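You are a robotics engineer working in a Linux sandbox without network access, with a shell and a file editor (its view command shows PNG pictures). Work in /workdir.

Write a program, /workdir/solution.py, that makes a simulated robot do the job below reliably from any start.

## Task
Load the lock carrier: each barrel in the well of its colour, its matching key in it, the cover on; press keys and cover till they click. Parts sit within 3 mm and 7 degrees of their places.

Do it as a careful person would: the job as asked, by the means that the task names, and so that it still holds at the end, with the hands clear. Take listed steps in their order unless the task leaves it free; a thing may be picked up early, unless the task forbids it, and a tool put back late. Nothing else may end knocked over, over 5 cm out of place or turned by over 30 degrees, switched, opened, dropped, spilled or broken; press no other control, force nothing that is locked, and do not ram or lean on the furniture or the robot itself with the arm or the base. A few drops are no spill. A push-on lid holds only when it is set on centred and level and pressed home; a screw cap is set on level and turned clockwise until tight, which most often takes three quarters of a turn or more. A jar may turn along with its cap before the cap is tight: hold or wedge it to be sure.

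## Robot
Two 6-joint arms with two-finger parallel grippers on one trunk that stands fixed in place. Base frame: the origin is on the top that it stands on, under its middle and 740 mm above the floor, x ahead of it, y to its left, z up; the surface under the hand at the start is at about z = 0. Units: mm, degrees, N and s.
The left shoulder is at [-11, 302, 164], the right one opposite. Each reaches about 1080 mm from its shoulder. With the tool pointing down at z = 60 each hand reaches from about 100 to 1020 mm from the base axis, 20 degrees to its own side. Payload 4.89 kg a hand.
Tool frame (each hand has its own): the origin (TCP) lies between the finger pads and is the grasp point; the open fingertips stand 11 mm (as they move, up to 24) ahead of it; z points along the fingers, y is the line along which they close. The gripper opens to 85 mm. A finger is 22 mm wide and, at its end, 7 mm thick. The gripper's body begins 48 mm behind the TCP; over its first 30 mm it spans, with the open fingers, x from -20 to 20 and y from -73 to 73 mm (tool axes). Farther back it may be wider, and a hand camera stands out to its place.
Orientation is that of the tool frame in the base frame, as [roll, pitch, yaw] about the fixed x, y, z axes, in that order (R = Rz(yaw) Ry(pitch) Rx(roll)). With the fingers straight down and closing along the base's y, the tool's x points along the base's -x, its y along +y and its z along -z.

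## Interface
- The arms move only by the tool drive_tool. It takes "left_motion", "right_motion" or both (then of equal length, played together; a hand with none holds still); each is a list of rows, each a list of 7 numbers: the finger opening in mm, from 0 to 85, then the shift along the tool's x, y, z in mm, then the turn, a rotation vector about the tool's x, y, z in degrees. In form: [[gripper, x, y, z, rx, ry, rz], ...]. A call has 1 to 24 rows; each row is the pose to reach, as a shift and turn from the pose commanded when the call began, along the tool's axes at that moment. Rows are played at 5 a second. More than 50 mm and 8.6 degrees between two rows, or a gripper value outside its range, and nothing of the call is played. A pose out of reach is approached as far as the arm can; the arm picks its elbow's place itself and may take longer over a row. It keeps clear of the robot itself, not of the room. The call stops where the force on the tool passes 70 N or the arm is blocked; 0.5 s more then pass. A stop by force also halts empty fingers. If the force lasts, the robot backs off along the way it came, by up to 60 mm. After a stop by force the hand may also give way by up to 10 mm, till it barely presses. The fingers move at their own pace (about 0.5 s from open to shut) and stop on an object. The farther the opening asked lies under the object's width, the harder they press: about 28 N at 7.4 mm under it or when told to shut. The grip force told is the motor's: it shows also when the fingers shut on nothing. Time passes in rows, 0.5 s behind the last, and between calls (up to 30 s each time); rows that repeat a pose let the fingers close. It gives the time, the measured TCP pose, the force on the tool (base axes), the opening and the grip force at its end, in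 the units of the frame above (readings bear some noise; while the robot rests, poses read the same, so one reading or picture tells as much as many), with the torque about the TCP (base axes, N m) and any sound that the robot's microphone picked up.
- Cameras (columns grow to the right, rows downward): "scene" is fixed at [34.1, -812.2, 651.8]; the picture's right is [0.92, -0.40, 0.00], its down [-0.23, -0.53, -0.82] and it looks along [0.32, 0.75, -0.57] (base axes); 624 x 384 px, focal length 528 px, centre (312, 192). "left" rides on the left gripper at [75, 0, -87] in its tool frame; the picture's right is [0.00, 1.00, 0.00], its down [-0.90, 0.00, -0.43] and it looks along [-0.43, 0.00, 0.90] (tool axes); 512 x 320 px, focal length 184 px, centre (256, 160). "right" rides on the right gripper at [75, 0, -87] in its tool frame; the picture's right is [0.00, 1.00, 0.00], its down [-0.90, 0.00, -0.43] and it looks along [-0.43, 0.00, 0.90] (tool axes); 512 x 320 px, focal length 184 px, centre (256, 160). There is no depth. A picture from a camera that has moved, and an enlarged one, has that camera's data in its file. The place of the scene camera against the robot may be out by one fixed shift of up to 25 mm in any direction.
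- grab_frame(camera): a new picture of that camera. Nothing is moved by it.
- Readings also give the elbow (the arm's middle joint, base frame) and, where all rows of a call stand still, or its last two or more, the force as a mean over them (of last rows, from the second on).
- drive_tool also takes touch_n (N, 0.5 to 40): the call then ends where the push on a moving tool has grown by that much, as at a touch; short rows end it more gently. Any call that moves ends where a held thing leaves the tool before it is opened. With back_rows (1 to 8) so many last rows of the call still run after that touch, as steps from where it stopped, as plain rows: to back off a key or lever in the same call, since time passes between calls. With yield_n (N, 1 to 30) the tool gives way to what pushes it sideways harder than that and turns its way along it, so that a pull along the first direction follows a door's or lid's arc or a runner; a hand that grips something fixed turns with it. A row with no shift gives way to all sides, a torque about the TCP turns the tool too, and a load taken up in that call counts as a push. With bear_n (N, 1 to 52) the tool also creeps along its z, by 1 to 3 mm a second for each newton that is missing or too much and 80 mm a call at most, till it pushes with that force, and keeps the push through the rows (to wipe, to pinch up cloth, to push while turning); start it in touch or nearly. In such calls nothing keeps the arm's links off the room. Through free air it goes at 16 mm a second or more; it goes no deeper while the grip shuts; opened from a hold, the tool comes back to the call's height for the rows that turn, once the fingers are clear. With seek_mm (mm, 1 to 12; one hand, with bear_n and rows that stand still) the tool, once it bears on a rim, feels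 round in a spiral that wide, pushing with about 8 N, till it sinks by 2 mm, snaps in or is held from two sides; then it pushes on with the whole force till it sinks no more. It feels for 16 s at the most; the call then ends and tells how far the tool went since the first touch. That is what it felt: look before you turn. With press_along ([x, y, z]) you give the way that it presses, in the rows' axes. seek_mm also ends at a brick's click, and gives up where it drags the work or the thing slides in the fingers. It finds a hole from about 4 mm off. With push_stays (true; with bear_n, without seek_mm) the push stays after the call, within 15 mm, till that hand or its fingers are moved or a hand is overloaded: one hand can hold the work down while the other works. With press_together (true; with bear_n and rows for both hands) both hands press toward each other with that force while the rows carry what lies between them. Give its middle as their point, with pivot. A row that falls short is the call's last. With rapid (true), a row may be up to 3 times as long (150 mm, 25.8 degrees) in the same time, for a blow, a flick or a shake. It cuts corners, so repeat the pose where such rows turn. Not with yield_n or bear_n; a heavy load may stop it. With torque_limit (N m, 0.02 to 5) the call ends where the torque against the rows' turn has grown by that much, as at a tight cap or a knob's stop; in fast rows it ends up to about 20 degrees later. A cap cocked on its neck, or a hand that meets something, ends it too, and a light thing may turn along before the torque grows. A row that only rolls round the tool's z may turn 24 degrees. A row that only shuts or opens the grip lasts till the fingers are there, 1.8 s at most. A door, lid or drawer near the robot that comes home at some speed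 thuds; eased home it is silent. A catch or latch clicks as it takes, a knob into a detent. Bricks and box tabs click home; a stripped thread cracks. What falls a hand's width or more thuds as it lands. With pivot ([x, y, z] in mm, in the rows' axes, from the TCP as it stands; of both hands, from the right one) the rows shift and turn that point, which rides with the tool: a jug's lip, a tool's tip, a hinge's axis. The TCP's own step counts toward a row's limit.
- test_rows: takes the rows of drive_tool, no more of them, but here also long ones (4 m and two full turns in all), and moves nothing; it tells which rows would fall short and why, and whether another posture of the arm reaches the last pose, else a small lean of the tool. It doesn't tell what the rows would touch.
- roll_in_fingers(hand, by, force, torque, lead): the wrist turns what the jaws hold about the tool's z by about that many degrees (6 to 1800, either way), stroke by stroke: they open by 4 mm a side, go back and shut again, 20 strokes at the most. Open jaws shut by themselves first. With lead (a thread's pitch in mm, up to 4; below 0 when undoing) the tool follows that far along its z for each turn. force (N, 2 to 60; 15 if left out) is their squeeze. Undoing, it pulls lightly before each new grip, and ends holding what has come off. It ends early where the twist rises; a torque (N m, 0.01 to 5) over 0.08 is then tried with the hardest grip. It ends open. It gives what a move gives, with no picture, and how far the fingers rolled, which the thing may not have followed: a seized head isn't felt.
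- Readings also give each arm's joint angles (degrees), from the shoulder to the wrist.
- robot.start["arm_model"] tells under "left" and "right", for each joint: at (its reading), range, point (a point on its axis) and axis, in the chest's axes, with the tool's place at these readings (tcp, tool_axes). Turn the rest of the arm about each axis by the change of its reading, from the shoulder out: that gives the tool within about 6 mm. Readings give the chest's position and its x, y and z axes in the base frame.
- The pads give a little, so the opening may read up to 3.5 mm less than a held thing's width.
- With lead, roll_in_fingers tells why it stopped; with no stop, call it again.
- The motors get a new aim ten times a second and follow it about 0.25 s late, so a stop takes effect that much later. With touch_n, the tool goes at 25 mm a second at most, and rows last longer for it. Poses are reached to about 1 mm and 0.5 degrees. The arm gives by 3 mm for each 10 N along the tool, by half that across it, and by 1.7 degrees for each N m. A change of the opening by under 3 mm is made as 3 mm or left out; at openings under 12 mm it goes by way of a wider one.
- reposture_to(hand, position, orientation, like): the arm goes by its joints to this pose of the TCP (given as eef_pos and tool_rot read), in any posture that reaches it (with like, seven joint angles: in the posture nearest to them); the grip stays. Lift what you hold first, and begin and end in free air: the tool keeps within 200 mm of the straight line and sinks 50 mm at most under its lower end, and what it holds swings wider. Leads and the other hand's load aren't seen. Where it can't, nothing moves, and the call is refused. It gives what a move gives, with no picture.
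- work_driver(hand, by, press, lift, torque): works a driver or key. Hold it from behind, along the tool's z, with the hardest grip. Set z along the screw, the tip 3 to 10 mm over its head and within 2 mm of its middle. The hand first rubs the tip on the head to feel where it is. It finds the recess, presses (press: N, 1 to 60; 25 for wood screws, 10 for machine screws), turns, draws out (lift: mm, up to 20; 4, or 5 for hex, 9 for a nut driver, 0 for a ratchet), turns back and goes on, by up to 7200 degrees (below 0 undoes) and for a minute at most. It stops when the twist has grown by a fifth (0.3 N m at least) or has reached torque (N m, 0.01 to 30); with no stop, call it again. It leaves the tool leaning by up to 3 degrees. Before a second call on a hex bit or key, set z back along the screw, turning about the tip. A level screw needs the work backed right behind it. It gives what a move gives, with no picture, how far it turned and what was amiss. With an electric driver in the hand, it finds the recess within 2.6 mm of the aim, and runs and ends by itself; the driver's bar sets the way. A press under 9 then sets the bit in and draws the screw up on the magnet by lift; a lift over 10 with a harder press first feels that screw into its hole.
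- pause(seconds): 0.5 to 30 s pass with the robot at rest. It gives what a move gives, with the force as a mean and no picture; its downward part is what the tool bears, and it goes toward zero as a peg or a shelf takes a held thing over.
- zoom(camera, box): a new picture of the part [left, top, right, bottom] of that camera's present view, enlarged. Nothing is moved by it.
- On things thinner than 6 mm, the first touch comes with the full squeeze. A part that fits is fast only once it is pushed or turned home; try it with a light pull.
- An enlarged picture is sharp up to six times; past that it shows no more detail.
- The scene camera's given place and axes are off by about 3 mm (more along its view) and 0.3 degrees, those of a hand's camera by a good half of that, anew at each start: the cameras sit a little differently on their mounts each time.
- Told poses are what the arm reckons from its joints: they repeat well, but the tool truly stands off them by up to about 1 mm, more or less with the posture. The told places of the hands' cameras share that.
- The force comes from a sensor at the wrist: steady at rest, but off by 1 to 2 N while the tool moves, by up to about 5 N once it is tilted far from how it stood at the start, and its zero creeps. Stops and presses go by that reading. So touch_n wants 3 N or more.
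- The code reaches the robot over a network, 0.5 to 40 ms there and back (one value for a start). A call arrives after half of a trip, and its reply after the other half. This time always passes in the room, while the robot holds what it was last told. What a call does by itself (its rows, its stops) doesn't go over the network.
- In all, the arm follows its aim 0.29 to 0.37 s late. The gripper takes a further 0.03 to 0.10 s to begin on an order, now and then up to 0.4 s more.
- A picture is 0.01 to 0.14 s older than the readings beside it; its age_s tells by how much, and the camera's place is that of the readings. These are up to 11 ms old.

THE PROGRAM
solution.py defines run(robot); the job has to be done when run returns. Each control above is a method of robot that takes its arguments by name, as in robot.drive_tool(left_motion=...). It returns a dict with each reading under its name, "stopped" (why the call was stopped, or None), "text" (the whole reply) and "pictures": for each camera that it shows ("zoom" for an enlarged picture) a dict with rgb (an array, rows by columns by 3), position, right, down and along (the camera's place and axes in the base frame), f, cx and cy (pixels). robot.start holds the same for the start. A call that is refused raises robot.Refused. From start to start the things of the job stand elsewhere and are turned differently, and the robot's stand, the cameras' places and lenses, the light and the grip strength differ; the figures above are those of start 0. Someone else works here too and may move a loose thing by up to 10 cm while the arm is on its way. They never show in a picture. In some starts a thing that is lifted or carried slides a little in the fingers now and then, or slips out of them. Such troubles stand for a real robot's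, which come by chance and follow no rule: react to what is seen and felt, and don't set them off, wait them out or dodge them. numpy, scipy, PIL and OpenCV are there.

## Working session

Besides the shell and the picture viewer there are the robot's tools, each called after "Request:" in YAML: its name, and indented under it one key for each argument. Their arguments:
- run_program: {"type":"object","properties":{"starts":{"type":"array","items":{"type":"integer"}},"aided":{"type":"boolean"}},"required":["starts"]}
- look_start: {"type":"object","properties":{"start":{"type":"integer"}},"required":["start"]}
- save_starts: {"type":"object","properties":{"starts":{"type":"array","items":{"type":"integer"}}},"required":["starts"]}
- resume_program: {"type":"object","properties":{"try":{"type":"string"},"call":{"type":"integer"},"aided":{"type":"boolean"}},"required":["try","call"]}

Start 0 reads:
t: 0.0
left_eef_pos: [474.5, 16.6, 291.2]
left_tool_rot: [-180.0, 0.0, -179.9]
left_force: [0.0, 0.0, 0.0]
left_ft_torque: [0.0, 0.0, 0.0]
left_gripper_width: 85.2
left_grasp_force: 0.0
left_joint angles: [30.8, 10.0, 0.0, 87.2, 97.2, 90.0, 30.9]
left_elbow: [120.1, 376.1, 583.1]
right_eef_pos: [494.5, -464.9, 297.7]
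right_tool_rot: [-180.0, 0.1, -180.0]
right_force: [0.0, 0.0, 0.0]
right_ft_torque: [0.0, 0.0, 0.0]
right_gripper_width: 85.2
right_grasp_force: 0.1
right_joint angles: [-23.8, -10.1, 0.0, 106.4, 96.4, 89.9, -23.8]
right_elbow: [-4.9, -383.0, 582.0]
chest position: [0.0, 0.1, 163.8]
chest axes: [[1.0, 0.0004, 0.0], [-0.0004, 1.0, 0.0], [0.0, 0.0, 1.0]]
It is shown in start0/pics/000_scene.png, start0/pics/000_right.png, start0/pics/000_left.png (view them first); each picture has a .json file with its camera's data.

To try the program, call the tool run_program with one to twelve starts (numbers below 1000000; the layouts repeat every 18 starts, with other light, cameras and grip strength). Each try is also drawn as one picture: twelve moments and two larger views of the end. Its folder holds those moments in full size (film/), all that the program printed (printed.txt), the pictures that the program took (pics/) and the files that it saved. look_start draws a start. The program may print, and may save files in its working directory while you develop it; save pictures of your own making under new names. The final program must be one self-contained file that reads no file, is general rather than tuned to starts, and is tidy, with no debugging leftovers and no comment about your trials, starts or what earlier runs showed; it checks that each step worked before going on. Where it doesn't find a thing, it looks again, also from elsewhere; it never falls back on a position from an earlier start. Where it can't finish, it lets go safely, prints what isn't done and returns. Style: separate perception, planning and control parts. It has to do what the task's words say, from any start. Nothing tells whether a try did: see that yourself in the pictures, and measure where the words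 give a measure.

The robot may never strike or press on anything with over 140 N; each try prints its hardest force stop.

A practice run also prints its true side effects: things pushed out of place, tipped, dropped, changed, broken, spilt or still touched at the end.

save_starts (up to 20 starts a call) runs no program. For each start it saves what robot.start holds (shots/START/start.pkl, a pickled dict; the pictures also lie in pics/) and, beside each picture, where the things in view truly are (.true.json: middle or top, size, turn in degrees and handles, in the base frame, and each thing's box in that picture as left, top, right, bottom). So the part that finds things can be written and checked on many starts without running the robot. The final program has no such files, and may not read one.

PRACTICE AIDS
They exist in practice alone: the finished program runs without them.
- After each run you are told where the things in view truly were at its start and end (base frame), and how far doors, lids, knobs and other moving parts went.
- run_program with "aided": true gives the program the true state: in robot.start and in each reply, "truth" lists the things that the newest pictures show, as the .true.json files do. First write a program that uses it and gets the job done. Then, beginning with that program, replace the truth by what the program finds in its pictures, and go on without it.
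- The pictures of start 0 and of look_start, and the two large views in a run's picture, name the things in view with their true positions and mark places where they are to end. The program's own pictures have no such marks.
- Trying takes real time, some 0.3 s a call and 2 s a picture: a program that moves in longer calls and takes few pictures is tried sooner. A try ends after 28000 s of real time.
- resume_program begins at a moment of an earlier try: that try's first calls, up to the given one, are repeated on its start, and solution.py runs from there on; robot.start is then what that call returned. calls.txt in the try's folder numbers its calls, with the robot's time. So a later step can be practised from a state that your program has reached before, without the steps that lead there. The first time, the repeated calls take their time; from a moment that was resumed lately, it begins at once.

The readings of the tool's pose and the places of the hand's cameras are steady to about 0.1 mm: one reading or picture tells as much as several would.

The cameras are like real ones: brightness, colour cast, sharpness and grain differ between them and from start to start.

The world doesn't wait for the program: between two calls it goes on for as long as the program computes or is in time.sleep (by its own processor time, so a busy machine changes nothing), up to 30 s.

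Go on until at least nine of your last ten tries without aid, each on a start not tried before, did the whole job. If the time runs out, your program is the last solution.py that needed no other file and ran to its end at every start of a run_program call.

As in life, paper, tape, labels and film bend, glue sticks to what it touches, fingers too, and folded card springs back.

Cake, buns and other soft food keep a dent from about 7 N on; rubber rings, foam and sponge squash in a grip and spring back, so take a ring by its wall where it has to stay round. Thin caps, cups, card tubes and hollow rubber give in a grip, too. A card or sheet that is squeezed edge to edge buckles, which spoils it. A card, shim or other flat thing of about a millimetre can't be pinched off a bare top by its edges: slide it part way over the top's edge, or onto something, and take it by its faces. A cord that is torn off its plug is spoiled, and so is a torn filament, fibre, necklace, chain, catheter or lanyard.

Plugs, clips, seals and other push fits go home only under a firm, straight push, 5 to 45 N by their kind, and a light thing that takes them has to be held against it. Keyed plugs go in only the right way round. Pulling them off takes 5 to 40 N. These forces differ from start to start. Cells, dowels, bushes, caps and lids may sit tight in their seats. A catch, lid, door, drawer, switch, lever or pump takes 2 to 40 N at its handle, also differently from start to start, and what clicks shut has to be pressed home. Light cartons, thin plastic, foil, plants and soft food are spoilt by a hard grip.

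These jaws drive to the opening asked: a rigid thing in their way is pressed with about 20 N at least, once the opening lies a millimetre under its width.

```bash
cd /workdir; ls -laR . | head -50; cat start0/pics/*.json; nproc; free -g; python3 -V
```

```text
.:
total 16
drwxr-xr-x  4 agent agent 4096 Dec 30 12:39 .
drwxr-xr-x 22 root  root  4096 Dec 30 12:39 ..
drwxr-xr-x  2 agent agent 4096 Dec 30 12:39 pics
drwxr-xr-x  3 agent agent 4096 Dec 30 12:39 start0

./pics:
total 8
drwxr-xr-x 2 agent agent 4096 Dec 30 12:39 .
drwxr-xr-x 4 agent agent 4096 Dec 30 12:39 ..

./start0:
total 12
drwxr-xr-x 3 agent agent 4096 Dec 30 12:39 .
drwxr-xr-x 4 agent agent 4096 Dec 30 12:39 ..
drwxr-xr-x 2 agent agent 4096 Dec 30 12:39 pics

./start0/pics:
total 880
drwxr-xr-x 2 agent agent   4096 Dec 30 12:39 .
drwxr-xr-x 3 agent agent   4096 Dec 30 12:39 ..
-rw-r--r-- 1 agent agent    187 Jan  1  1970 000_left.json
-rw-r--r-- 1 agent agent 270062 Jan  1  1970 000_left.png
-rw-r--r-- 1 agent agent    191 Jan  1  1970 000_right.json
-rw-r--r-- 1 agent agent 222442 Jan  1  1970 000_right.png
-rw-r--r-- 1 agent agent    194 Jan  1  1970 000_scene.json
-rw-r--r-- 1 agent agent 384574 Jan  1  1970 000_scene.png
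{"position": [399.5, 16.1, 378.8], "right": [-0.002, 1.0, -0.0004], "down": [0.9034, 0.002, 0.429], "along": [0.429, 0.0005, -0.9034], "f": 183.5, "cx": 256.0, "cy": 160.0, "age_s": 0.05}{"position": [419.7, -465.4, 384.4], "right": [-0.0007, 1.0, 0.0006], "down": [0.902, 0.0003, 0.4317], "along": [0.4317, 0.0008, -0.902], "f": 183.5, "cx": 256.0, "cy": 160.0, "age_s": 0.056}{"position": [34.1, -812.2, 651.8], "right": [0.9184, -0.3957, 0.0], "down": [-0.2265, -0.5258, -0.8199], "along": [0.3244, 0.753, -0.5725], "f": 527.5, "cx": 312.0, "cy": 192.0, "age_s": 0.079}2
               total        used        free      shared  buff/cache   available
Mem:               3           0           3           0           0           3
Swap:              0           0           0
Python 3.13.15
```

View /workdir/start0/pics/000_scene.png

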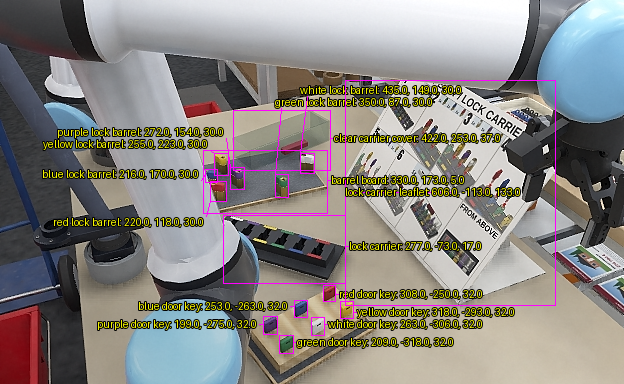

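View /workdir/start0/pics/000_right.png

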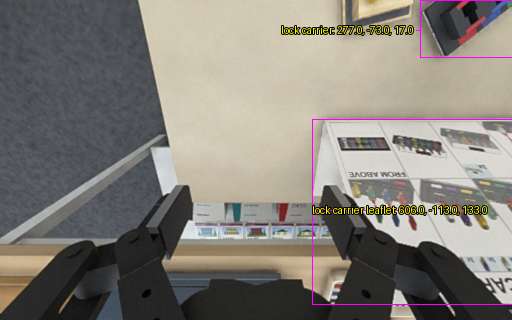

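View /workdir/start0/pics/000_left.png

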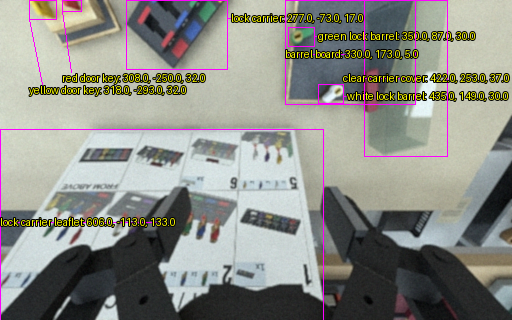

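Request:
save_starts:
  starts: [0,1,2,3,4,5,6,7,8,9,10,11,12,13,14,15,16,17]

```text
shots/0: start.pkl, pics/000_scene.true.json, pics/000_right.true.json, pics/000_left.true.json
shots/1: start.pkl, pics/000_scene.true.json, pics/000_right.true.json, pics/000_left.true.json
shots/2: start.pkl, pics/000_scene.true.json, pics/000_right.true.json, pics/000_left.true.json
shots/3: start.pkl, pics/000_scene.true.json, pics/000_right.true.json, pics/000_left.true.json
shots/4: start.pkl, pics/000_scene.true.json, pics/000_right.true.json, pics/000_left.true.json
shots/5: start.pkl, pics/000_scene.true.json, pics/000_right.true.json, pics/000_left.true.json
shots/6: start.pkl, pics/000_scene.true.json, pics/000_right.true.json, pics/000_left.true.json
shots/7: start.pkl, pics/000_scene.true.json, pics/000_right.true.json, pics/000_left.true.json
shots/8: start.pkl, pics/000_scene.true.json, pics/000_right.true.json, pics/000_left.true.json
shots/9: start.pkl, pics/000_scene.true.json, pics/000_right.true.json, pics/000_left.true.json
shots/10: start.pkl, pics/000_scene.true.json, pics/000_right.true.json, pics/000_left.true.json
shots/11: start.pkl, pics/000_scene.true.json, pics/000_right.true.json, pics/000_left.true.json
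shots/12: start.pkl, pics/000_scene.true.json, pics/000_right.true.json, pics/000_left.true.json
shots/13: start.pkl, pics/000_scene.true.json, pics/000_right.true.json, pics/000_left.true.json
shots/14: start.pkl, pics/000_scene.true.json, pics/000_right.true.json, pics/000_left.true.json
shots/15: start.pkl, pics/000_scene.true.json, pics/000_right.true.json, pics/000_left.true.json
shots/16: start.pkl, pics/000_scene.true.json, pics/000_right.true.json, pics/000_left.true.json
shots/17: start.pkl, pics/000_scene.true.json, pics/000_right.true.json, pics/000_left.true.json
```

Request:
look_start:
  start: 1

```text
t: 0.0
left_eef_pos: [561.2, -1.6, 312.1]
left_tool_rot: [-180.0, 0.0, -179.9]
left_force: [0.0, 0.0, 0.0]
left_ft_torque: [0.0, 0.0, 0.0]
left_gripper_width: 85.2
left_grasp_force: 0.1
left_joint angles: [28.3, 20.5, 0.0, 70.6, 91.2, 90.0, 28.3]
left_elbow: [188.2, 342.9, 562.0]
right_eef_pos: [532.2, -516.4, 246.4]
right_tool_rot: [-180.0, 0.0, 179.9]
right_force: [0.0, 0.0, 0.0]
right_ft_torque: [0.0, 0.0, 0.0]
right_gripper_width: 85.2
right_grasp_force: 0.1
right_joint angles: [-27.7, -2.2, 0.0, 107.0, 104.8, 90.0, -27.6]
right_elbow: [49.2, -405.8, 589.2]
chest position: [-0.0, -0.0, 164.0]
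chest axes: [[1.0, 0.0004, 0.0], [-0.0004, 1.0, 0.0], [0.0, 0.0, 1.0]]
head pan, tilt: [20.3, 67.3]
pictures: runs/002_start1/pics/000_scene.png, runs/002_start1/pics/000_right.png, runs/002_start1/pics/000_left.png
```

```bash
cd /workdir; ls -R shots/0 runs; cat shots/0/pics/000_scene.true.json; echo; python3 -c "
import pickle
s=pickle.load(open('shots/0/start.pkl','rb'))
for k,v in s.items():
    if k=='pictures':
        for c,p in v.items(): print(c,{a:(b if a!='rgb' else b.shape) for a,b in p.items()})
    else: print(k,v)
"
```

```text
runs:
002_start1

runs/002_start1:
pics

runs/002_start1/pics:
000_left.json
000_left.png
000_right.json
000_right.png
000_scene.json
000_scene.png

shots/0:
pics
start.pkl

shots/0/pics:
000_left.json
000_left.png
000_left.true.json
000_right.json
000_right.png
000_right.true.json
000_scene.json
000_scene.png
000_scene.true.json
{"time_s": 0.0, "things": [{"name": "lock carrier", "centre": [277.0, -73.0, 17.0], "size": [250.0, 90.0, 34.0], "yaw": 134.0, "tilt": 0, "foot_top_z": [0.0, 34.0], "box": [223, 215, 345, 283]}, {"name": "red lock barrel", "centre": [220.0, 118.0, 30.0], "size": [17.0, 33.0, 41.0], "yaw": 54.0, "tilt": 0, "foot_top_z": [9.0, 50.0], "box": [210, 181, 226, 201]}, {"name": "blue lock barrel", "centre": [216.0, 170.0, 30.0], "size": [17.0, 33.0, 41.0], "yaw": 55.0, "tilt": 0, "foot_top_z": [9.0, 50.0], "box": [205, 169, 217, 182]}, {"name": "green lock barrel", "centre": [350.0, 87.0, 30.0], "size": [17.0, 33.0, 41.0], "yaw": -159.0, "tilt": 0, "foot_top_z": [9.0, 50.0], "box": [275, 174, 288, 197]}, {"name": "yellow lock barrel", "centre": [255.0, 223.0, 30.0], "size": [17.0, 33.0, 41.0], "yaw": -153.0, "tilt": 0, "foot_top_z": [9.0, 50.0], "box": [214, 153, 228, 175]}, {"name": "purple lock barrel", "centre":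 [272.0, 154.0, 30.0], "size": [17.0, 33.0, 41.0], "yaw": -153.0, "tilt": 0, "foot_top_z": [9.0, 50.0], "box": [230, 167, 244, 189]}, {"name": "white lock barrel", "centre": [435.0, 149.0, 30.0], "size": [17.0, 33.0, 41.0], "yaw": 45.0, "tilt": 0, "foot_top_z": [9.0, 50.0], "box": [300, 153, 314, 173]}, {"name": "red door key", "centre": [308.0, -250.0, 32.0], "size": [7.0, 22.0, 44.0], "yaw": -77.0, "tilt": 0, "foot_top_z": [10.0, 54.0], "box": [323, 285, 335, 301]}, {"name": "blue door key", "centre": [253.0, -263.0, 32.0], "size": [7.0, 22.0, 44.0], "yaw": -77.0, "tilt": 0, "foot_top_z": [10.0, 54.0], "box": [294, 300, 307, 317]}, {"name": "green door key", "centre": [209.0, -318.0, 32.0], "size": [7.0, 22.0, 44.0], "yaw": -77.0, "tilt": 0, "foot_top_z": [10.0, 54.0], "box": [279, 335, 293, 353]}, {"name": "yellow door key", "centre": [318.0, -293.0, 32.0], "size": [7.0, 22.0, 44.0], "yaw": -77.0, "tilt": 0, "foot_top_z": [10.0, 54.0], "box": [340, 301, 353, 318]}, {"name": "purple door key", "centre": [199.0, -275.0, 32.0], "size": [7.0, 22.0, 44.0], "yaw": -77.0, "tilt": 0, "foot_top_z": [10.0, 54.0], "box": [263, 316, 277, 334]}, {"name": "white door key", "centre": [263.0, -306.0, 32.0], "size": [7.0, 22.0, 44.0], "yaw": -77.0, "tilt": 0, "foot_top_z": [10.0, 54.0], "box": [311, 317, 324, 335]}, {"name": "clear carrier cover", "centre": [422.0, 253.0, 37.0], "size": [234.0, 56.0, 93.0], "yaw": 15.0, "tilt": 90, "foot_top_z": [9.0, 65.0], "box": [233, 110, 330, 170]}, {"name": "lock carrier leaflet", "centre": [606.0, -113.0, 133.0], "size": [420.0, 193.0, 265.0], "yaw": -89.0, "tilt": 0, "foot_top_z": [0.0, 265.0], "box": [345, 80, 555, 305]}, {"name": "barrel board", "centre": [330.0, 173.0, 5.0], "size": [190.0, 250.0, 9.0], "yaw": -91.0, "tilt": 0, "foot_top_z":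 [0.0, 9.0], "box": [203, 150, 327, 213]}]}
stopped None
text t: 0.0
left_eef_pos: [474.5, 16.6, 291.2]
left_tool_rot: [-180.0, 0.0, -179.9]
left_force: [0.0, 0.0, 0.0]
left_ft_torque: [0.0, 0.0, 0.0]
left_gripper_width: 85.2
left_grasp_force: 0.0
left_joint angles: [30.8, 10.0, 0.0, 87.2, 97.2, 90.0, 30.9]
left_elbow: [120.1, 376.1, 583.1]
right_eef_pos: [494.5, -464.9, 297.7]
right_tool_rot: [-180.0, 0.1, -180.0]
right_force: [0.0, 0.0, 0.0]
right_ft_torque: [0.0, 0.0, 0.0]
right_gripper_width: 85.2
right_grasp_force: 0.1
right_joint angles: [-23.8, -10.1, 0.0, 106.4, 96.4, 89.9, -23.8]
right_elbow: [-4.9, -383.0, 582.0]
chest position: [0.0, 0.1, 163.8]
chest axes: [[1.0, 0.0004, 0.0], [-0.0004, 1.0, 0.0], [0.0, 0.0, 1.0]]
t 0.0
left_eef_pos [474.5, 16.6, 291.2]
left_tool_rot [-180.0, 0.0, -179.9]
left_force [0.0, 0.0, 0.0]
left_ft_torque [0.0, 0.0, 0.0]
left_gripper_width 85.2
left_grasp_force 0.0
left_joint angles [30.8, 10.0, 0.0, 87.2, 97.2, 90.0, 30.9]
left_elbow [120.1, 376.1, 583.1]
right_eef_pos [494.5, -464.9, 297.7]
right_tool_rot [-180.0, 0.1, -180.0]
right_force [0.0, 0.0, 0.0]
right_ft_torque [0.0, 0.0, 0.0]
right_gripper_width 85.2
right_grasp_force 0.1
right_joint angles [-23.8, -10.1, 0.0, 106.4, 96.4, 89.9, -23.8]
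right_elbow [-4.9, -383.0, 582.0]
chest position [0.0, 0.1, 163.8]
chest axes [[1.0, 0.0004, 0.0], [-0.0004, 1.0, 0.0], [0.0, 0.0, 1.0]]
scene {'position': array([  34.1, -812.2,  651.8]), 'right': array([ 0.9184, -0.3957,  0.    ]), 'down': array([-0.2265, -0.5258, -0.8199]), 'along': array([ 0.3244,  0.753 , -0.5725]), 'f': 527.5, 'cx': 312.0, 'cy': 192.0, 'age_s': 0.079, 'rgb': (384, 624, 3)}
right {'position': array([ 419.7, -465.4,  384.4]), 'right': array([-7.e-04,  1.e+00,  6.e-04]), 'down': array([9.020e-01, 3.000e-04, 4.317e-01]), 'along': array([ 4.317e-01,  8.000e-04, -9.020e-01]), 'f': 183.5, 'cx': 256.0, 'cy': 160.0, 'age_s': 0.056, 'rgb': (320, 512, 3)}
left {'position': array([399.5,  16.1, 378.8]), 'right': array([-2.e-03,  1.e+00, -4.e-04]), 'down': array([0.9034, 0.002 , 0.429 ]), 'along': array([ 4.290e-01,  5.000e-04, -9.034e-01]), 'f': 183.5, 'cx': 256.0, 'cy': 160.0, 'age_s': 0.05, 'rgb': (320, 512, 3)}
arm_model {'left': {'at': [30.84, 10.02, 0.0, 87.19, 97.21, 89.99, 30.89], 'range': [[-170.0, 170.0], [-95.0, 112.0], [0.0, 0.0], [2.0, 164.0], [-66.0, 273.0], [-170.0, 170.0], [-175.0, 175.0]], 'point': [[60.0, 420.0, 0.0], [-10.7, 301.5, 0.0], [-10.7, 301.5, 0.0], [119.9, 376.1, 418.6], [453.8, 176.8, 369.4], [388.7, 67.7, 369.4], [474.6, 16.4, 269.3]], 'axis': [[0.0, 0.0, -1.0], [0.5126, 0.8586, 0.0], [0.0, 0.0, 0.0], [0.5126, 0.8586, 0.0], [-0.5126, -0.8586, 0.0], [0.8586, -0.5126, -0.0001], [0.0001, 0.0001, 1.0]], 'slides': [False, False, False, False, False, False, False], 'tcp': [474.5, 16.4, 127.3], 'tool_axes': [[-1.0, -0.001, 0.0001], [-0.001, 1.0, -0.0001], [-0.0001, -0.0001, -1.0]]}, 'right': {'at': [-23.85, -10.1, 0.0, 106.36, 96.39, 89.91, -23.82], 'range': [[-170.0, 170.0], [-95.0, 112.0], [0.0, 0.0], [2.0, 164.0], [-66.0, 273.0], [-170.0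, 170.0], [-175.0, 175.0]], 'point': [[60.0, -420.0, 0.0], [115.8, -293.8, 0.0], [115.8, -293.8, 0.0], [-5.3, -383.5, 418.5], [351.1, -541.0, 375.7], [402.4, -424.8, 375.7], [494.2, -465.2, 275.9]], 'axis': [[0.0, 0.0, 1.0], [0.4043, 0.9146, 0.0], [0.0, 0.0, 0.0], [0.4043, 0.9146, 0.0], [-0.4043, -0.9146, 0.0], [-0.9146, 0.4043, -0.0021], [0.0026, 0.0006, -1.0]], 'slides': [False, False, False, False, False, False, False], 'tcp': [494.5, -465.1, 133.9], 'tool_axes': [[-1.0, 0.0005, -0.0026], [0.0005, 1.0, 0.0006], [0.0026, 0.0006, -1.0]]}}
```

View /workdir/runs/002_start1/pics/000_scene.png

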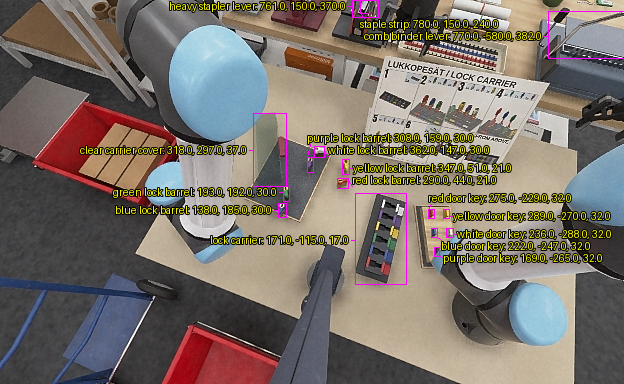

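```bash
cd /workdir; cat > survey.py <<'E'
import pickle,json,numpy as np,cv2
from PIL import Image
ims=[]
for i in range(18):
    s=pickle.load(open(f'shots/{i}/start.pkl','rb'))
    th={}
    for c in ['scene','left','right']:
        for t in json.load(open(f'shots/{i}/pics/000_{c}.true.json'))['things']:
            th[t['name']]=t
    p=s['pictures']['scene']
    print('==',i,'L',s['left_eef_pos'],'R',s['right_eef_pos'],'cam',p['position'],p['along'],p['f'],p['rgb'].shape,[k for k in s if 'head' in k], s['pictures']['left']['f'], s['pictures']['left']['rgb'].shape, s['chest position'])
    print('   sh',s['arm_model']['left']['point'][0],s['arm_model']['right']['point'][0])
    for n,t in th.items():
        if any(w in n for w in ['lock','key','cover','board','carrier']):
            print('   ',n,t['centre'],t['size'],t['yaw'],t['tilt'],t['foot_top_z'], {k:v for k,v in t.items() if k not in ('name','centre','size','yaw','tilt','foot_top_z','box')} or '')
    ims.append(p['rgb'])
for k in range(3):
    rows=[np.hstack([cv2.resize(x,(624,384)) for x in ims[k*6+j*2:k*6+j*2+2]]) for j in range(3)]
    Image.fromarray(np.vstack(rows)).save(f'pics/scenes{k}.png')
E
python3 survey.py > survey.txt; head -120 survey.txt
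```

```text
== 0 L [474.5, 16.6, 291.2] R [494.5, -464.9, 297.7] cam [  34.1 -812.2  651.8] [ 0.3244  0.753  -0.5725] 527.5 (384, 624, 3) [] 183.5 (320, 512, 3) [0.0, 0.1, 163.8]
   sh [60.0, 420.0, 0.0] [60.0, -420.0, 0.0]
    lock carrier [277.0, -73.0, 17.0] [250.0, 90.0, 34.0] 134.0 0 [0.0, 34.0] 
    red lock barrel [220.0, 118.0, 30.0] [17.0, 33.0, 41.0] 54.0 0 [9.0, 50.0] 
    blue lock barrel [216.0, 170.0, 30.0] [17.0, 33.0, 41.0] 55.0 0 [9.0, 50.0] 
    green lock barrel [350.0, 87.0, 30.0] [17.0, 33.0, 41.0] -159.0 0 [9.0, 50.0] 
    yellow lock barrel [255.0, 223.0, 30.0] [17.0, 33.0, 41.0] -153.0 0 [9.0, 50.0] 
    purple lock barrel [272.0, 154.0, 30.0] [17.0, 33.0, 41.0] -153.0 0 [9.0, 50.0] 
    white lock barrel [435.0, 149.0, 30.0] [17.0, 33.0, 41.0] 45.0 0 [9.0, 50.0] 
    red door key [308.0, -250.0, 32.0] [7.0, 22.0, 44.0] -77.0 0 [10.0, 54.0] 
    blue door key [253.0, -263.0, 32.0] [7.0, 22.0, 44.0] -77.0 0 [10.0, 54.0] 
    green door key [209.0, -318.0, 32.0] [7.0, 22.0, 44.0] -77.0 0 [10.0, 54.0] 
    yellow door key [318.0, -293.0, 32.0] [7.0, 22.0, 44.0] -77.0 0 [10.0, 54.0] 
    purple door key [199.0, -275.0, 32.0] [7.0, 22.0, 44.0] -77.0 0 [10.0, 54.0] 
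    white door key [263.0, -306.0, 32.0] [7.0, 22.0, 44.0] -77.0 0 [10.0, 54.0] 
    clear carrier cover [422.0, 253.0, 37.0] [234.0, 56.0, 93.0] 15.0 90 [9.0, 65.0] 
    lock carrier leaflet [606.0, -113.0, 133.0] [420.0, 193.0, 265.0] -89.0 0 [0.0, 265.0] 
    barrel board [330.0, 173.0, 5.0] [190.0, 250.0, 9.0] -91.0 0 [0.0, 9.0] 
== 1 L [561.2, -1.6, 312.1] R [532.2, -516.4, 246.4] cam [-96.9  23.4 816.6] [ 0.3612  0.1338 -0.9229] 287.7 (384, 624, 3) ['head pan, tilt'] 183.5 (320, 512, 3) [-0.0, -0.0, 164.0]
   sh [60.0, 420.0, 0.0] [60.0, -420.0, 0.0]
    lock carrier [171.0, -115.0, 17.0] [250.0, 90.0, 34.0] 1.0 0 [0.0, 34.0] 
    red lock barrel [290.0, 44.0, 21.0] [17.0, 33.0, 41.0] 33.0 0 [0.0, 41.0] 
    blue lock barrel [138.0, 185.0, 30.0] [17.0, 33.0, 41.0] -91.0 0 [9.0, 50.0] 
    green lock barrel [193.0, 192.0, 30.0] [17.0, 33.0, 41.0] -64.0 0 [9.0, 50.0] 
    yellow lock barrel [347.0, 51.0, 21.0] [17.0, 33.0, 41.0] -63.0 0 [0.0, 41.0] 
    purple lock barrel [308.0, 159.0, 30.0] [17.0, 33.0, 41.0] -81.0 0 [9.0, 50.0] 
    white lock barrel [362.0, 147.0, 30.0] [17.0, 33.0, 41.0] 15.0 0 [9.0, 50.0] 
    red door key [275.0, -229.0, 32.0] [7.0, 22.0, 44.0] -71.0 0 [10.0, 54.0] 
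    blue door key [222.0, -247.0, 32.0] [7.0, 22.0, 44.0] -71.0 0 [10.0, 54.0] 
    yellow door key [289.0, -270.0, 32.0] [7.0, 22.0, 44.0] -71.0 0 [10.0, 54.0] 
    purple door key [169.0, -265.0, 32.0] [7.0, 22.0, 44.0] -71.0 0 [10.0, 54.0] 
    white door key [236.0, -288.0, 32.0] [7.0, 22.0, 44.0] -71.0 0 [10.0, 54.0] 
    clear carrier cover [318.0, 297.0, 37.0] [234.0, 56.0, 93.0] 27.0 90 [9.0, 65.0] 
== 2 L [559.7, -34.1, 303.6] R [486.7, -507.2, 305.0] cam [-400.8 1124.5 1018.8] [ 0.3923 -0.7596 -0.5188] 527.5 (384, 624, 3) [] 183.5 (320, 512, 3) [0.1, -0.2, 164.0]
   sh [60.0, 420.0, 0.0] [60.0, -420.0, 0.0]
    lock carrier [243.0, -145.0, 17.0] [250.0, 90.0, 34.0] 169.0 0 [0.0, 34.0] 
    red lock barrel [348.0, 160.0, 30.0] [17.0, 33.0, 41.0] 39.0 0 [9.0, 50.0] 
    blue lock barrel [227.0, 159.0, 30.0] [17.0, 33.0, 41.0] 109.0 0 [9.0, 50.0] 
    green lock barrel [371.0, -8.0, 21.0] [17.0, 33.0, 41.0] 177.0 0 [0.0, 41.0] 
    yellow lock barrel [467.0, 163.0, 16.0] [17.0, 33.0, 41.0] -83.0 90 [-1.0, 34.0] 
    purple lock barrel [221.0, 79.0, 30.0] [17.0, 33.0, 41.0] 34.0 0 [9.0, 50.0] 
    white lock barrel [435.0, 23.0, 21.0] [17.0, 33.0, 41.0] -22.0 0 [0.0, 41.0] 
    red door key [326.0, -339.0, 32.0] [7.0, 22.0, 44.0] -89.0 0 [10.0, 54.0] 
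    blue door key [270.0, -340.0, 32.0] [7.0, 22.0, 44.0] -89.0 0 [10.0, 54.0] 
    yellow door key [327.0, -383.0, 32.0] [7.0, 22.0, 44.0] -89.0 0 [10.0, 54.0] 
    purple door key [214.0, -341.0, 32.0] [7.0, 22.0, 44.0] -89.0 0 [10.0, 54.0] 
    white door key [271.0, -384.0, 32.0] [7.0, 22.0, 44.0] -89.0 0 [10.0, 54.0] 
    clear carrier cover [310.0, 227.0, 56.0] [234.0, 56.0, 93.0] 5.0 0 [9.0, 102.0] 
    lock carrier leaflet [587.0, -93.0, 133.0] [420.0, 193.0, 265.0] -95.0 0 [0.0, 265.0] 
== 3 L [474.4, -15.4, 265.1] R [475.9, -632.6, 344.1] cam [  27.3 -966.3  694.5] [ 0.3405  0.7671 -0.5437] 527.5 (384, 624, 3) [] 183.5 (320, 512, 3) [0.1, -0.0, 164.0]
   sh [60.0, 420.0, 0.0] [60.0, -420.0, 0.0]
    lock carrier [233.0, -111.0, 17.0] [250.0, 90.0, 34.0] -81.0 0 [0.0, 34.0] 
    red lock barrel [406.0, -3.0, 21.0] [17.0, 33.0, 41.0] 11.0 0 [0.0, 41.0] 
    blue lock barrel [377.0, 134.0, 30.0] [17.0, 33.0, 41.0] 109.0 0 [9.0, 50.0] 
    green lock barrel [412.0, 66.0, 30.0] [17.0, 33.0, 41.0] -56.0 0 [9.0, 50.0] 
    purple lock barrel [309.0, 115.0, 30.0] [17.0, 33.0, 41.0] 142.0 0 [9.0, 50.0] 
    white lock barrel [333.0, 3.0, 21.0] [17.0, 33.0, 41.0] -48.0 0 [0.0, 41.0] 
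    red door key [339.0, -305.0, 32.0] [7.0, 22.0, 44.0] -79.0 0 [10.0, 54.0] 
    blue door key [284.0, -316.0, 32.0] [7.0, 22.0, 44.0] -79.0 0 [10.0, 54.0] 
    green door key [237.0, -370.0, 32.0] [7.0, 22.0, 44.0] -79.0 0 [10.0, 54.0] 
    yellow door key [347.0, -349.0, 32.0] [7.0, 22.0, 44.0] -79.0 0 [10.0, 54.0] 
    purple door key [229.0, -327.0, 32.0] [7.0, 22.0, 44.0] -79.0 0 [10.0, 54.0] 
    white door key [292.0, -359.0, 32.0] [7.0, 22.0, 44.0] -79.0 0 [10.0, 54.0] 
    clear carrier cover [193.0, 215.0, 37.0] [234.0, 56.0, 93.0] -14.0 90 [9.0, 65.0] 
    lock carrier leaflet [591.0, -87.0, 133.0] [420.0, 193.0, 265.0] -87.0 0 [0.0, 265.0] 
    barrel board [296.0, 139.0, 5.0] [190.0, 250.0, 9.0] -90.0 0 [0.0, 9.0] 
== 4 L [473.8, -30.0, 261.8] R [557.0, -506.6, 319.3] cam [-289.1 -979.7  979.9] [ 0.4547  0.6154 -0.6438] 527.5 (384, 624, 3) [] 183.5 (320, 512, 3) [0.1, -0.0, 163.9]
   sh [60.0, 420.0, 0.0] [60.0, -420.0, 0.0]
    lock carrier [335.0, -123.0, 17.0] [250.0, 90.0, 34.0] 40.0 0 [0.0, 34.0] 
    red lock barrel [340.0, 27.0, 21.0] [17.0, 33.0, 41.0] -140.0 0 [0.0, 41.0] 
    blue lock barrel [205.0, 167.0, 30.0] [17.0, 33.0, 41.0] 146.0 0 [9.0, 50.0] 
    green lock barrel [189.0, 55.0, 30.0] [17.0, 33.0, 41.0] -142.0 0 [9.0, 50.0] 
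    yellow lock barrel [439.0, 51.0, 7.0] [17.0, 33.0, 41.0] -11.0 90 [-4.0, 18.0] 
    purple lock barrel [236.0, 37.0, 30.0] [17.0, 33.0, 41.0] 174.0 0 [9.0, 50.0] 
    white lock barrel [390.0, 136.0, 30.0] [17.0, 33.0, 41.0] -78.0 0 [9.0, 50.0] 
    red door key [383.0, -321.0, 32.0] [7.0, 22.0, 44.0] -89.0 0 [10.0, 54.0] 
    blue door key [327.0, -322.0, 32.0] [7.0, 22.0, 44.0] -89.0 0 [10.0, 54.0] 
    green door key [271.0, -367.0, 32.0] [7.0, 22.0, 44.0] -89.0 0 [10.0, 54.0] 
    yellow door key [383.0, -365.0, 32.0] [7.0, 22.0, 44.0] -89.0 0 [10.0, 54.0] 
    purple door key [271.0, -323.0, 32.0] [7.0, 22.0, 44.0] -89.0 0 [10.0, 54.0] 
    white door key [327.0, -366.0, 32.0] [7.0, 22.0, 44.0] -89.0 0 [10.0, 54.0] 
    clear carrier cover [364.0, 227.0, 37.0] [234.0, 56.0, 93.0] -3.0 90 [9.0, 65.0] 
    lock carrier leaflet [600.0, -137.0, 133.0] [420.0, 193.0, 265.0] -94.0 0 [0.0, 265.0] 
== 5 L [518.5, 214.6, 284.8] R [552.5, -283.1, 351.5] cam [  32.3 -687.   694.2] [ 0.3027  0.6552 -0.6922] 527.5 (384, 624, 3) [] 183.5 (320, 512, 3) [0.0, -0.1, 164.1]
   sh [60.0, 420.0, 0.0] [60.0, -420.0, 0.0]
    lock carrier [276.0, 36.0, 17.0] [250.0, 90.0, 34.0] -164.0 0 [0.0, 34.0] 
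    red lock barrel [322.0, 222.0, 30.0] [17.0, 33.0, 41.0] 136.0 0 [9.0, 50.0] 
    blue lock barrel [265.0, 114.0, 7.0] [17.0, 33.0, 41.0] 11.0 90 [-4.0, 18.0] 
    yellow lock barrel [229.0, 225.0, 30.0] [17.0, 33.0, 41.0] 58.0 0 [9.0, 50.0] 
    white lock barrel [380.0, 211.0, 30.0] [17.0, 33.0, 41.0] 158.0 0 [9.0, 50.0] 
    red door key [308.0, -235.0, 32.0] [7.0, 22.0, 44.0] -88.0 0 [10.0, 54.0] 
    blue door key [252.0, -237.0, 32.0] [7.0, 22.0, 44.0] -88.0 0 [10.0, 54.0] 
    green door key [198.0, -283.0, 32.0] [7.0, 22.0, 44.0] -88.0 0 [10.0, 54.0] 
    yellow door key [310.0, -279.0, 32.0] [7.0, 22.0, 44.0] -88.0 0 [10.0, 54.0] 
    purple door key [196.0, -239.0, 32.0] [7.0, 22.0, 44.0] -88.0 0 [10.0, 54.0] 
    white door key [254.0, -281.0, 32.0] [7.0, 22.0, 44.0] -88.0 0 [10.0, 54.0] 
    clear carrier cover [382.0, 311.0, 37.0] [234.0, 56.0, 93.0] 169.0 90 [9.0, 65.0] 
    lock carrier leaflet [557.0, -33.0, 133.0] [420.0, 193.0, 265.0] -92.0 0 [0.0, 265.0] 
== 6 L [560.7, 17.9, 258.2] R [472.3, -580.3, 304.4] cam [ -437.9 -1872.3  1289.8] [ 0.3567  0.7812 -0.5124] 527.5 (384, 624, 3) [] 183.5 (320, 512, 3) [-0.1, -0.0, 164.0]
   sh [60.0, 420.0, 0.0] [60.0, -420.0, 0.0]
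    lock carrier [258.0, -127.0, 17.0] [250.0, 90.0, 34.0] -170.0 0 [0.0, 34.0] 
    red lock barrel [169.0, 103.0, 7.0] [17.0, 33.0, 41.0] -60.0 90 [-4.0, 18.0] 
    blue lock barrel [437.0, 94.0, 30.0] [17.0, 33.0, 41.0] -130.0 0 [9.0, 50.0] 
    green lock barrel [395.0, 138.0, 30.0] [17.0, 33.0, 41.0] 113.0 0 [9.0, 50.0] 
    purple lock barrel [381.0, -7.0, 21.0] [17.0, 33.0, 41.0] -145.0 0 [0.0, 41.0] 
    red door key [349.0, -321.0, 32.0] [7.0, 22.0, 44.0] -90.0 0 [10.0, 54.0] 
    blue door key [293.0, -321.0, 32.0] [7.0, 22.0, 44.0] -90.0 0 [10.0, 54.0] 
    green door key [237.0, -365.0, 32.0] [7.0, 22.0, 44.0] -90.0 0 [10.0, 54.0] 
    yellow door key [349.0, -365.0, 32.0] [7.0, 22.0, 44.0] -90.0 0 [10.0, 54.0] 
    white door key [293.0, -365.0, 32.0] [7.0, 22.0, 44.0] -90.0 0 [10.0, 54.0] 
    clear carrier cover [264.0, 226.0, 37.0] [234.0, 56.0, 93.0] 16.0 90 [9.0, 65.0] 
    lock carrier leaflet [613.0, -68.0, 133.0] [420.0, 193.0, 265.0] -90.0 0 [0.0, 265.0] 
== 7 L [385.4, -47.7, 323.8] R [483.6, -493.6, 322.5] cam [  67.1 -842.7  662.8] [ 0.3053  0.7574 -0.5772] 527.5 (384, 624, 3) [] 183.5 (320, 512, 3) [0.0, 0.1, 164.1]
   sh [60.0, 420.0, 0.0] [60.0, -420.0, 0.0]
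    lock carrier [289.0, -143.0, 17.0] [250.0, 90.0, 34.0] 169.0 0 [0.0, 34.0] 
    red lock barrel [200.0, 58.0, 30.0] [17.0, 33.0, 41.0] 128.0 0 [9.0, 50.0] 
    blue lock barrel [459.0, 27.0, 7.0] [17.0, 33.0, 41.0] 71.0 90 [-4.0, 18.0] 
    green lock barrel [270.0, 94.0, 30.0] [17.0, 33.0, 41.0] -117.0 0 [9.0, 50.0] 
    yellow lock barrel [364.0, -8.0, 21.0] [17.0, 33.0, 41.0] 8.0 0 [0.0, 41.0] 
    purple lock barrel [410.0, 99.0, 30.0] [17.0, 33.0, 41.0] -1.0 0 [9.0, 50.0] 
```

View /workdir/pics/scenes0.png

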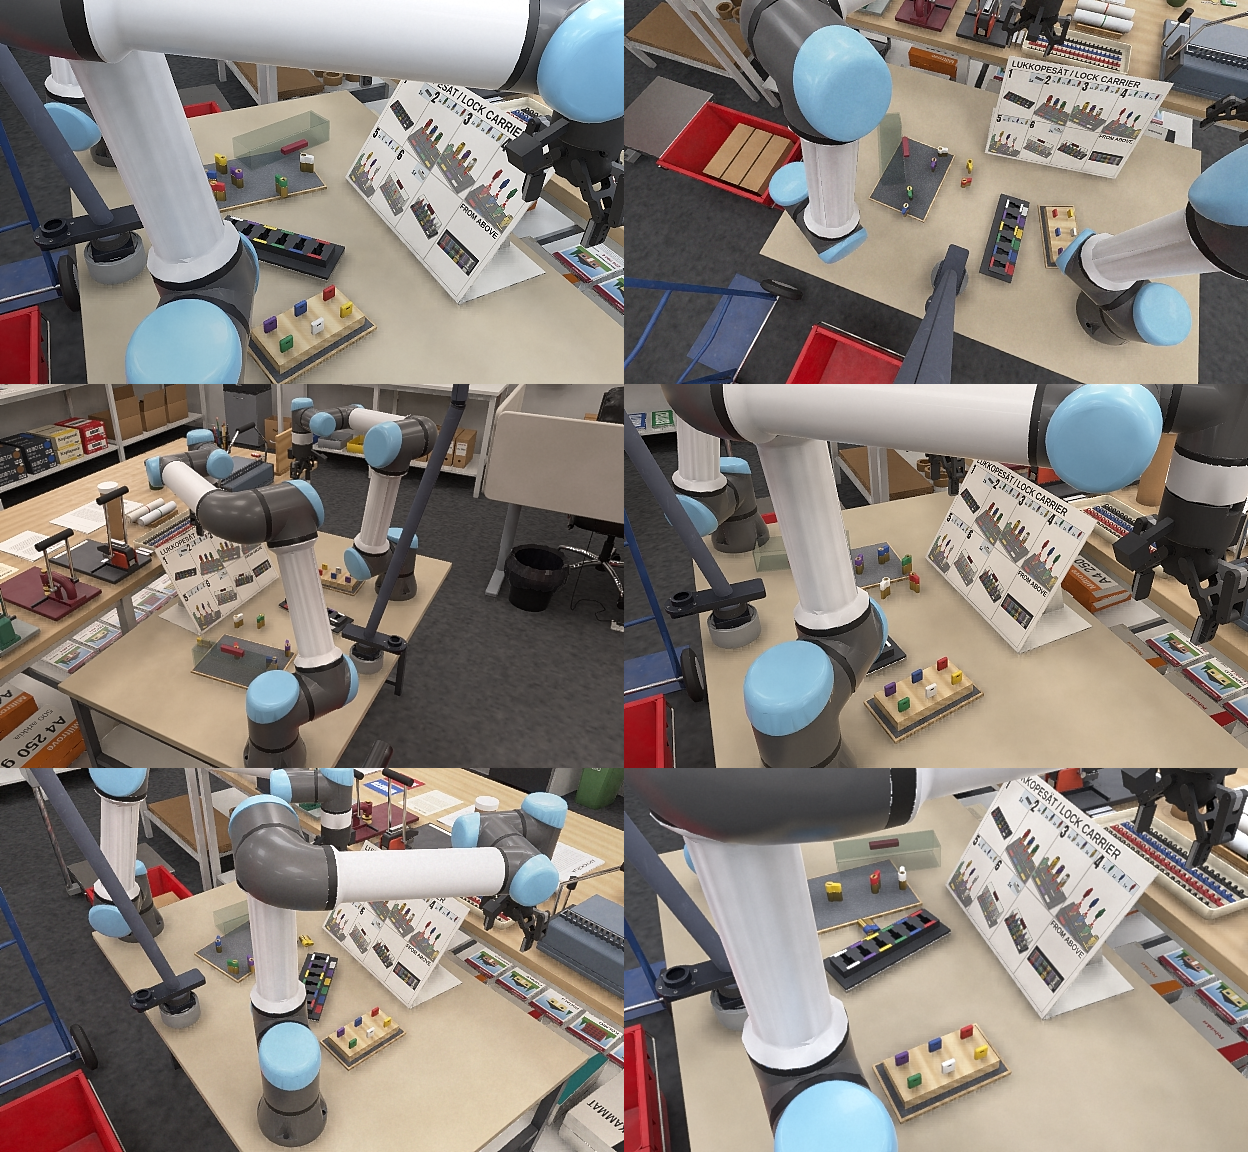

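```bash
cd /workdir; tail -n +121 survey.txt | grep -v "door key\|   sh " | sed 's/\[17.0, 33.0, 41.0\]//; s/\[250.0, 90.0, 34.0\]//; s/\[234.0, 56.0, 93.0\]//; s/\.0\b//g; s/(384, 624, 3)//; s/(320, 512, 3)//'; grep "red door key" survey.txt | sed 's/\.0\b//g'
```

```text
    white lock barrel [276, 15, 7]  7 90 [-4, 18] 
    clear carrier cover [328, 196, 37]  -12 90 [9, 65] 
    lock carrier leaflet [588, -170, 133] [420, 193, 265] -91 0 [0, 265] 
    barrel board [306, 139, 5] [190, 250, 9] -91 0 [0, 9] 
== 8 L [613.6, 259.8, 321.7] R [544.8, -242.6, 283] cam [  60.8 -638.2  635.6] [ 0.2852  0.6906 -0.6646] 527.5  [] 183.5  [0, -0.1, 164]
    lock carrier [268, -16, 17]  26 0 [0, 34] 
    red lock barrel [219, 272, 30]  116 0 [9, 50] 
    blue lock barrel [280, 123, 21]  137 0 [0, 41] 
    green lock barrel [265, 222, 30]  81 0 [9, 50] 
    purple lock barrel [148, 133, 21]  -142 0 [0, 41] 
    white lock barrel [378, 172, 30]  94 0 [9, 50] 
    clear carrier cover [384, 321, 37]  -178 90 [9, 65] 
== 9 L [387.7, -28.5, 356.2] R [537.8, -549.2, 273.3] cam [ -26.6   88.3 1055.8] [ 0.3387 -0.2473 -0.9078] 389.7  [] 183.5  [-0, -0, 164]
    lock carrier [233, -114, 17]  11 0 [0, 34] 
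    red lock barrel [180, 31, 7]  -68 90 [-4, 18] 
    blue lock barrel [319, 142, 30]  -179 0 [9, 50] 
    green lock barrel [401, -7, 21]  -166 0 [0, 41] 
    yellow lock barrel [279, 26, 7]  -28 90 [-4, 18] 
    purple lock barrel [278, 105, 30]  161 0 [9, 50] 
    white lock barrel [404, 154, 30]  -149 0 [9, 50] 
    clear carrier cover [309, 234, 37]  -9 90 [9, 65] 
    lock carrier leaflet [583, -152, 133] [420, 193, 265] -90 0 [0, 265] 
== 10 L [385.7, -43.9, 350.5] R [296.3, -770.1, 354.5] cam [ 49.8 684.4 436.7] [ 0.2758 -0.8895 -0.3644] 527.5  [] 183.5  [0, 0, 163.8]
    lock carrier [281, -145, 17]  -159 0 [0, 34] 
    red lock barrel [355, 80, 30]  -94 0 [9, 50] 
    blue lock barrel [404, -16, 21]  60 0 [0, 41] 
    green lock barrel [256, 68, 30]  175 0 [9, 50] 
    yellow lock barrel [426, 106, 30]  144 0 [9, 50] 
    purple lock barrel [381, 160, 30]  -43 0 [9, 50] 
    white lock barrel [193, 106, 30]  -55 0 [9, 50] 
    clear carrier cover [277, 208, 56]  20 0 [9, 102] 
    lock carrier leaflet [588, -63, 133] [420, 193, 265] -90 0 [0, 265] 
    barrel board [297, 153, 5] [190, 250, 9] -70 0 [0, 9] 
== 11 L [558.1, 51.1, 337.1] R [479.9, -380.1, 323.2] cam [ 109.1 -715.9  718.9] [ 0.1959  0.6461 -0.7377] 527.5  [] 183.5  [-0, -0.1, 164.1]
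    lock carrier [272, -95, 17]  -29 0 [0, 34] 
    red lock barrel [198, 158, 30]  -159 0 [9, 50] 
    blue lock barrel [282, 37, 21]  -118 0 [0, 41] 
    green lock barrel [154, 172, 30]  -81 0 [9, 50] 
    yellow lock barrel [363, 42, 21]  -85 0 [0, 41] 
    purple lock barrel [185, 110, 30]  -98 0 [9, 50] 
    white lock barrel [369, 206, 30]  -38 0 [9, 50] 
    clear carrier cover [168, 276, 37]  -176 90 [9, 65] 
== 12 L [559.6, -38.8, 327.1] R [439.2, -609.3, 271.1] cam [-82.1 -12.1 825.7] [ 0.4912 -0.0762 -0.8677] 254  ['head pan, tilt'] 183.5  [0.2, -0.1, 163.8]
    lock carrier [204, -127, 17]  -152 0 [0, 34] 
    red lock barrel [252, 166, 30]  -7 0 [9, 50] 
    blue lock barrel [198, 125, 30]  42 0 [9, 50] 
    green lock barrel [422, 8, 21]  102 0 [0, 41] 
    yellow lock barrel [412, 140, 30]  60 0 [9, 50] 
    purple lock barrel [394, 79, 30]  17 0 [9, 50] 
    white lock barrel [342, 17, 21]  91 0 [0, 41] 
    clear carrier cover [290, 242, 37]  178 90 [9, 65] 
    lock carrier leaflet [579, -93, 133] [420, 193, 265] -89 0 [0, 265] 
== 13 L [387.7, -27.1, 342.7] R [453.8, -408.1, 292.9] cam [129.1 621.7 660.4] [ 0.1663 -0.7537 -0.6358] 417.8  [] 183.5  [0, -0.1, 164.2]
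    lock carrier [319, -83, 17]  -8 0 [0, 34] 
    red lock barrel [366, 75, 30]  -16 0 [9, 50] 
    blue lock barrel [304, 75, 30]  98 0 [9, 50] 
    green lock barrel [397, 25, 21]  170 0 [0, 41] 
    yellow lock barrel [242, 69, 30]  16 0 [9, 50] 
    purple lock barrel [439, 123, 30]  -116 0 [9, 50] 
    white lock barrel [441, 67, 30]  -14 0 [9, 50] 
    clear carrier cover [302, 219, 37]  -11 90 [9, 65] 
    lock carrier leaflet [590, -209, 133] [420, 193, 265] -95 0 [0, 265] 
    key board [310, -337, 15] [110, 190, 30] -87 0 [0, 30] 
== 14 L [385.1, -51, 337] R [323.8, -759.2, 319.9] cam [-79.8  -1.6 826.9] [ 0.5105 -0.0099 -0.8598] 232.7  ['head pan, tilt'] 183.5  [-0, 0.1, 164]
    lock carrier [277, -119, 17]  -134 0 [0, 34] 
    red lock barrel [436, -13, 21]  55 0 [0, 41] 
    blue lock barrel [166, 149, 7]  -94 90 [-4, 18] 
    green lock barrel [242, 65, 30]  -135 0 [9, 50] 
    yellow lock barrel [345, 28, 21]  -85 0 [0, 41] 
    purple lock barrel [165, 83, 7]  -85 90 [-4, 18] 
    white lock barrel [424, 105, 30]  -95 0 [9, 50] 
    clear carrier cover [339, 228, 37]  -163 90 [9, 65] 
    lock carrier leaflet [584, 14, 133] [420, 193, 265] -90 0 [0, 265] 
    barrel board [320, 140, 5] [190, 250, 9] -90 0 [0, 9] 
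== 15 L [660, 244.6, 277.2] R [639.1, -312.4, 294.7] cam [-93.1  21.7 818.7] [ 0.3937  0.1283 -0.9102] 281.9  ['head pan, tilt'] 183.5  [-0, 0.1, 163.9]
    lock carrier [219, -9, 17]  -139 0 [0, 34] 
    red lock barrel [171, 185, 7]  -90 90 [-4, 18] 
    blue lock barrel [224, 238, 30]  2 0 [9, 50] 
    green lock barrel [436, 235, 30]  49 0 [9, 50] 
    yellow lock barrel [347, 107, 7]  7 90 [-4, 18] 
    purple lock barrel [402, 81, 21]  -98 0 [0, 41] 
    white lock barrel [329, 231, 30]  -23 0 [9, 50] 
    clear carrier cover [287, 332, 37]  0 90 [9, 65] 
== 16 L [384.8, -52.8, 322.7] R [424.7, -510.7, 281.2] cam [  54.7 -249.1 1036. ] [ 0.247   0.1928 -0.9496] 527.5  [] 183.5  [-0, -0.1, 163.9]
    lock carrier [246, -102, 17]  136 0 [0, 34] 
    red lock barrel [294, 110, 30]  -100 0 [9, 50] 
    blue lock barrel [386, 17, 7]  -40 90 [-4, 18] 
    green lock barrel [394, 82, 30]  -63 0 [9, 50] 
    yellow lock barrel [272, 153, 30]  87 0 [9, 50] 
    purple lock barrel [174, 142, 7]  -90 90 [-4, 18] 
    white lock barrel [221, 75, 30]  -147 0 [9, 50] 
    clear carrier cover [304, 216, 37]  6 90 [9, 65] 
    lock carrier leaflet [576, -196, 133] [420, 193, 265] -90 0 [0, 265] 
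    key board [292, -335, 15] [110, 190, 30] -64 0 [0, 30] 
== 17 L [474.4, -18.1, 250.4] R [323.9, -769.6, 305.1] cam [  37.6   29.1 1077.5] [ 0.2704 -0.2327 -0.9342] 365.1  [] 183.5  [-0.1, 0.1, 164.2]
    lock carrier [247, -103, 17]  5 0 [0, 34] 
    red lock barrel [244, 146, 30]  -8 0 [9, 50] 
    blue lock barrel [435, 80, 30]  -57 0 [9, 50] 
    green lock barrel [327, -5, 21]  -110 0 [0, 41] 
    yellow lock barrel [159, 182, 7]  -51 90 [-4, 18] 
    purple lock barrel [231, 18, 7]  20 90 [-4, 18] 
    white lock barrel [362, 62, 30]  -150 0 [9, 50] 
    clear carrier cover [407, 212, 37]  175 90 [9, 65] 
    lock carrier leaflet [561, -214, 133] [420, 193, 265] -100 0 [0, 265] 
    barrel board [320, 140, 5] [190, 250, 9] -90 0 [0, 9] 
    red door key [308, -250, 32] [7, 22, 44] -77 0 [10, 54] 
    red door key [275, -229, 32] [7, 22, 44] -71 0 [10, 54] 
    red door key [326, -339, 32] [7, 22, 44] -89 0 [10, 54] 
    red door key [339, -305, 32] [7, 22, 44] -79 0 [10, 54] 
    red door key [383, -321, 32] [7, 22, 44] -89 0 [10, 54] 
    red door key [308, -235, 32] [7, 22, 44] -88 0 [10, 54] 
    red door key [349, -321, 32] [7, 22, 44] -90 0 [10, 54] 
    red door key [383, -279, 32] [7, 22, 44] -68 0 [10, 54] 
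    red door key [332, -168, 32] [7, 22, 44] -81 0 [10, 54] 
    red door key [350, -316, 32] [7, 22, 44] -120 0 [10, 54] 
    red door key [308, -297, 32] [7, 22, 44] -84 0 [10, 54] 
    red door key [321, -263, 32] [7, 22, 44] -79 0 [10, 54] 
    red door key [338, -289, 32] [7, 22, 44] -95 0 [10, 54] 
    red door key [365, -312, 32] [7, 22, 44] -87 0 [10, 54] 
    red door key [333, -340, 32] [7, 22, 44] -102 0 [10, 54] 
    red door key [322, -233, 32] [7, 22, 44] -92 0 [10, 54] 
    red door key [333, -291, 32] [7, 22, 44] -64 0 [10, 54] 
    red door key [362, -324, 32] [7, 22, 44] -103 0 [10, 54] 
```

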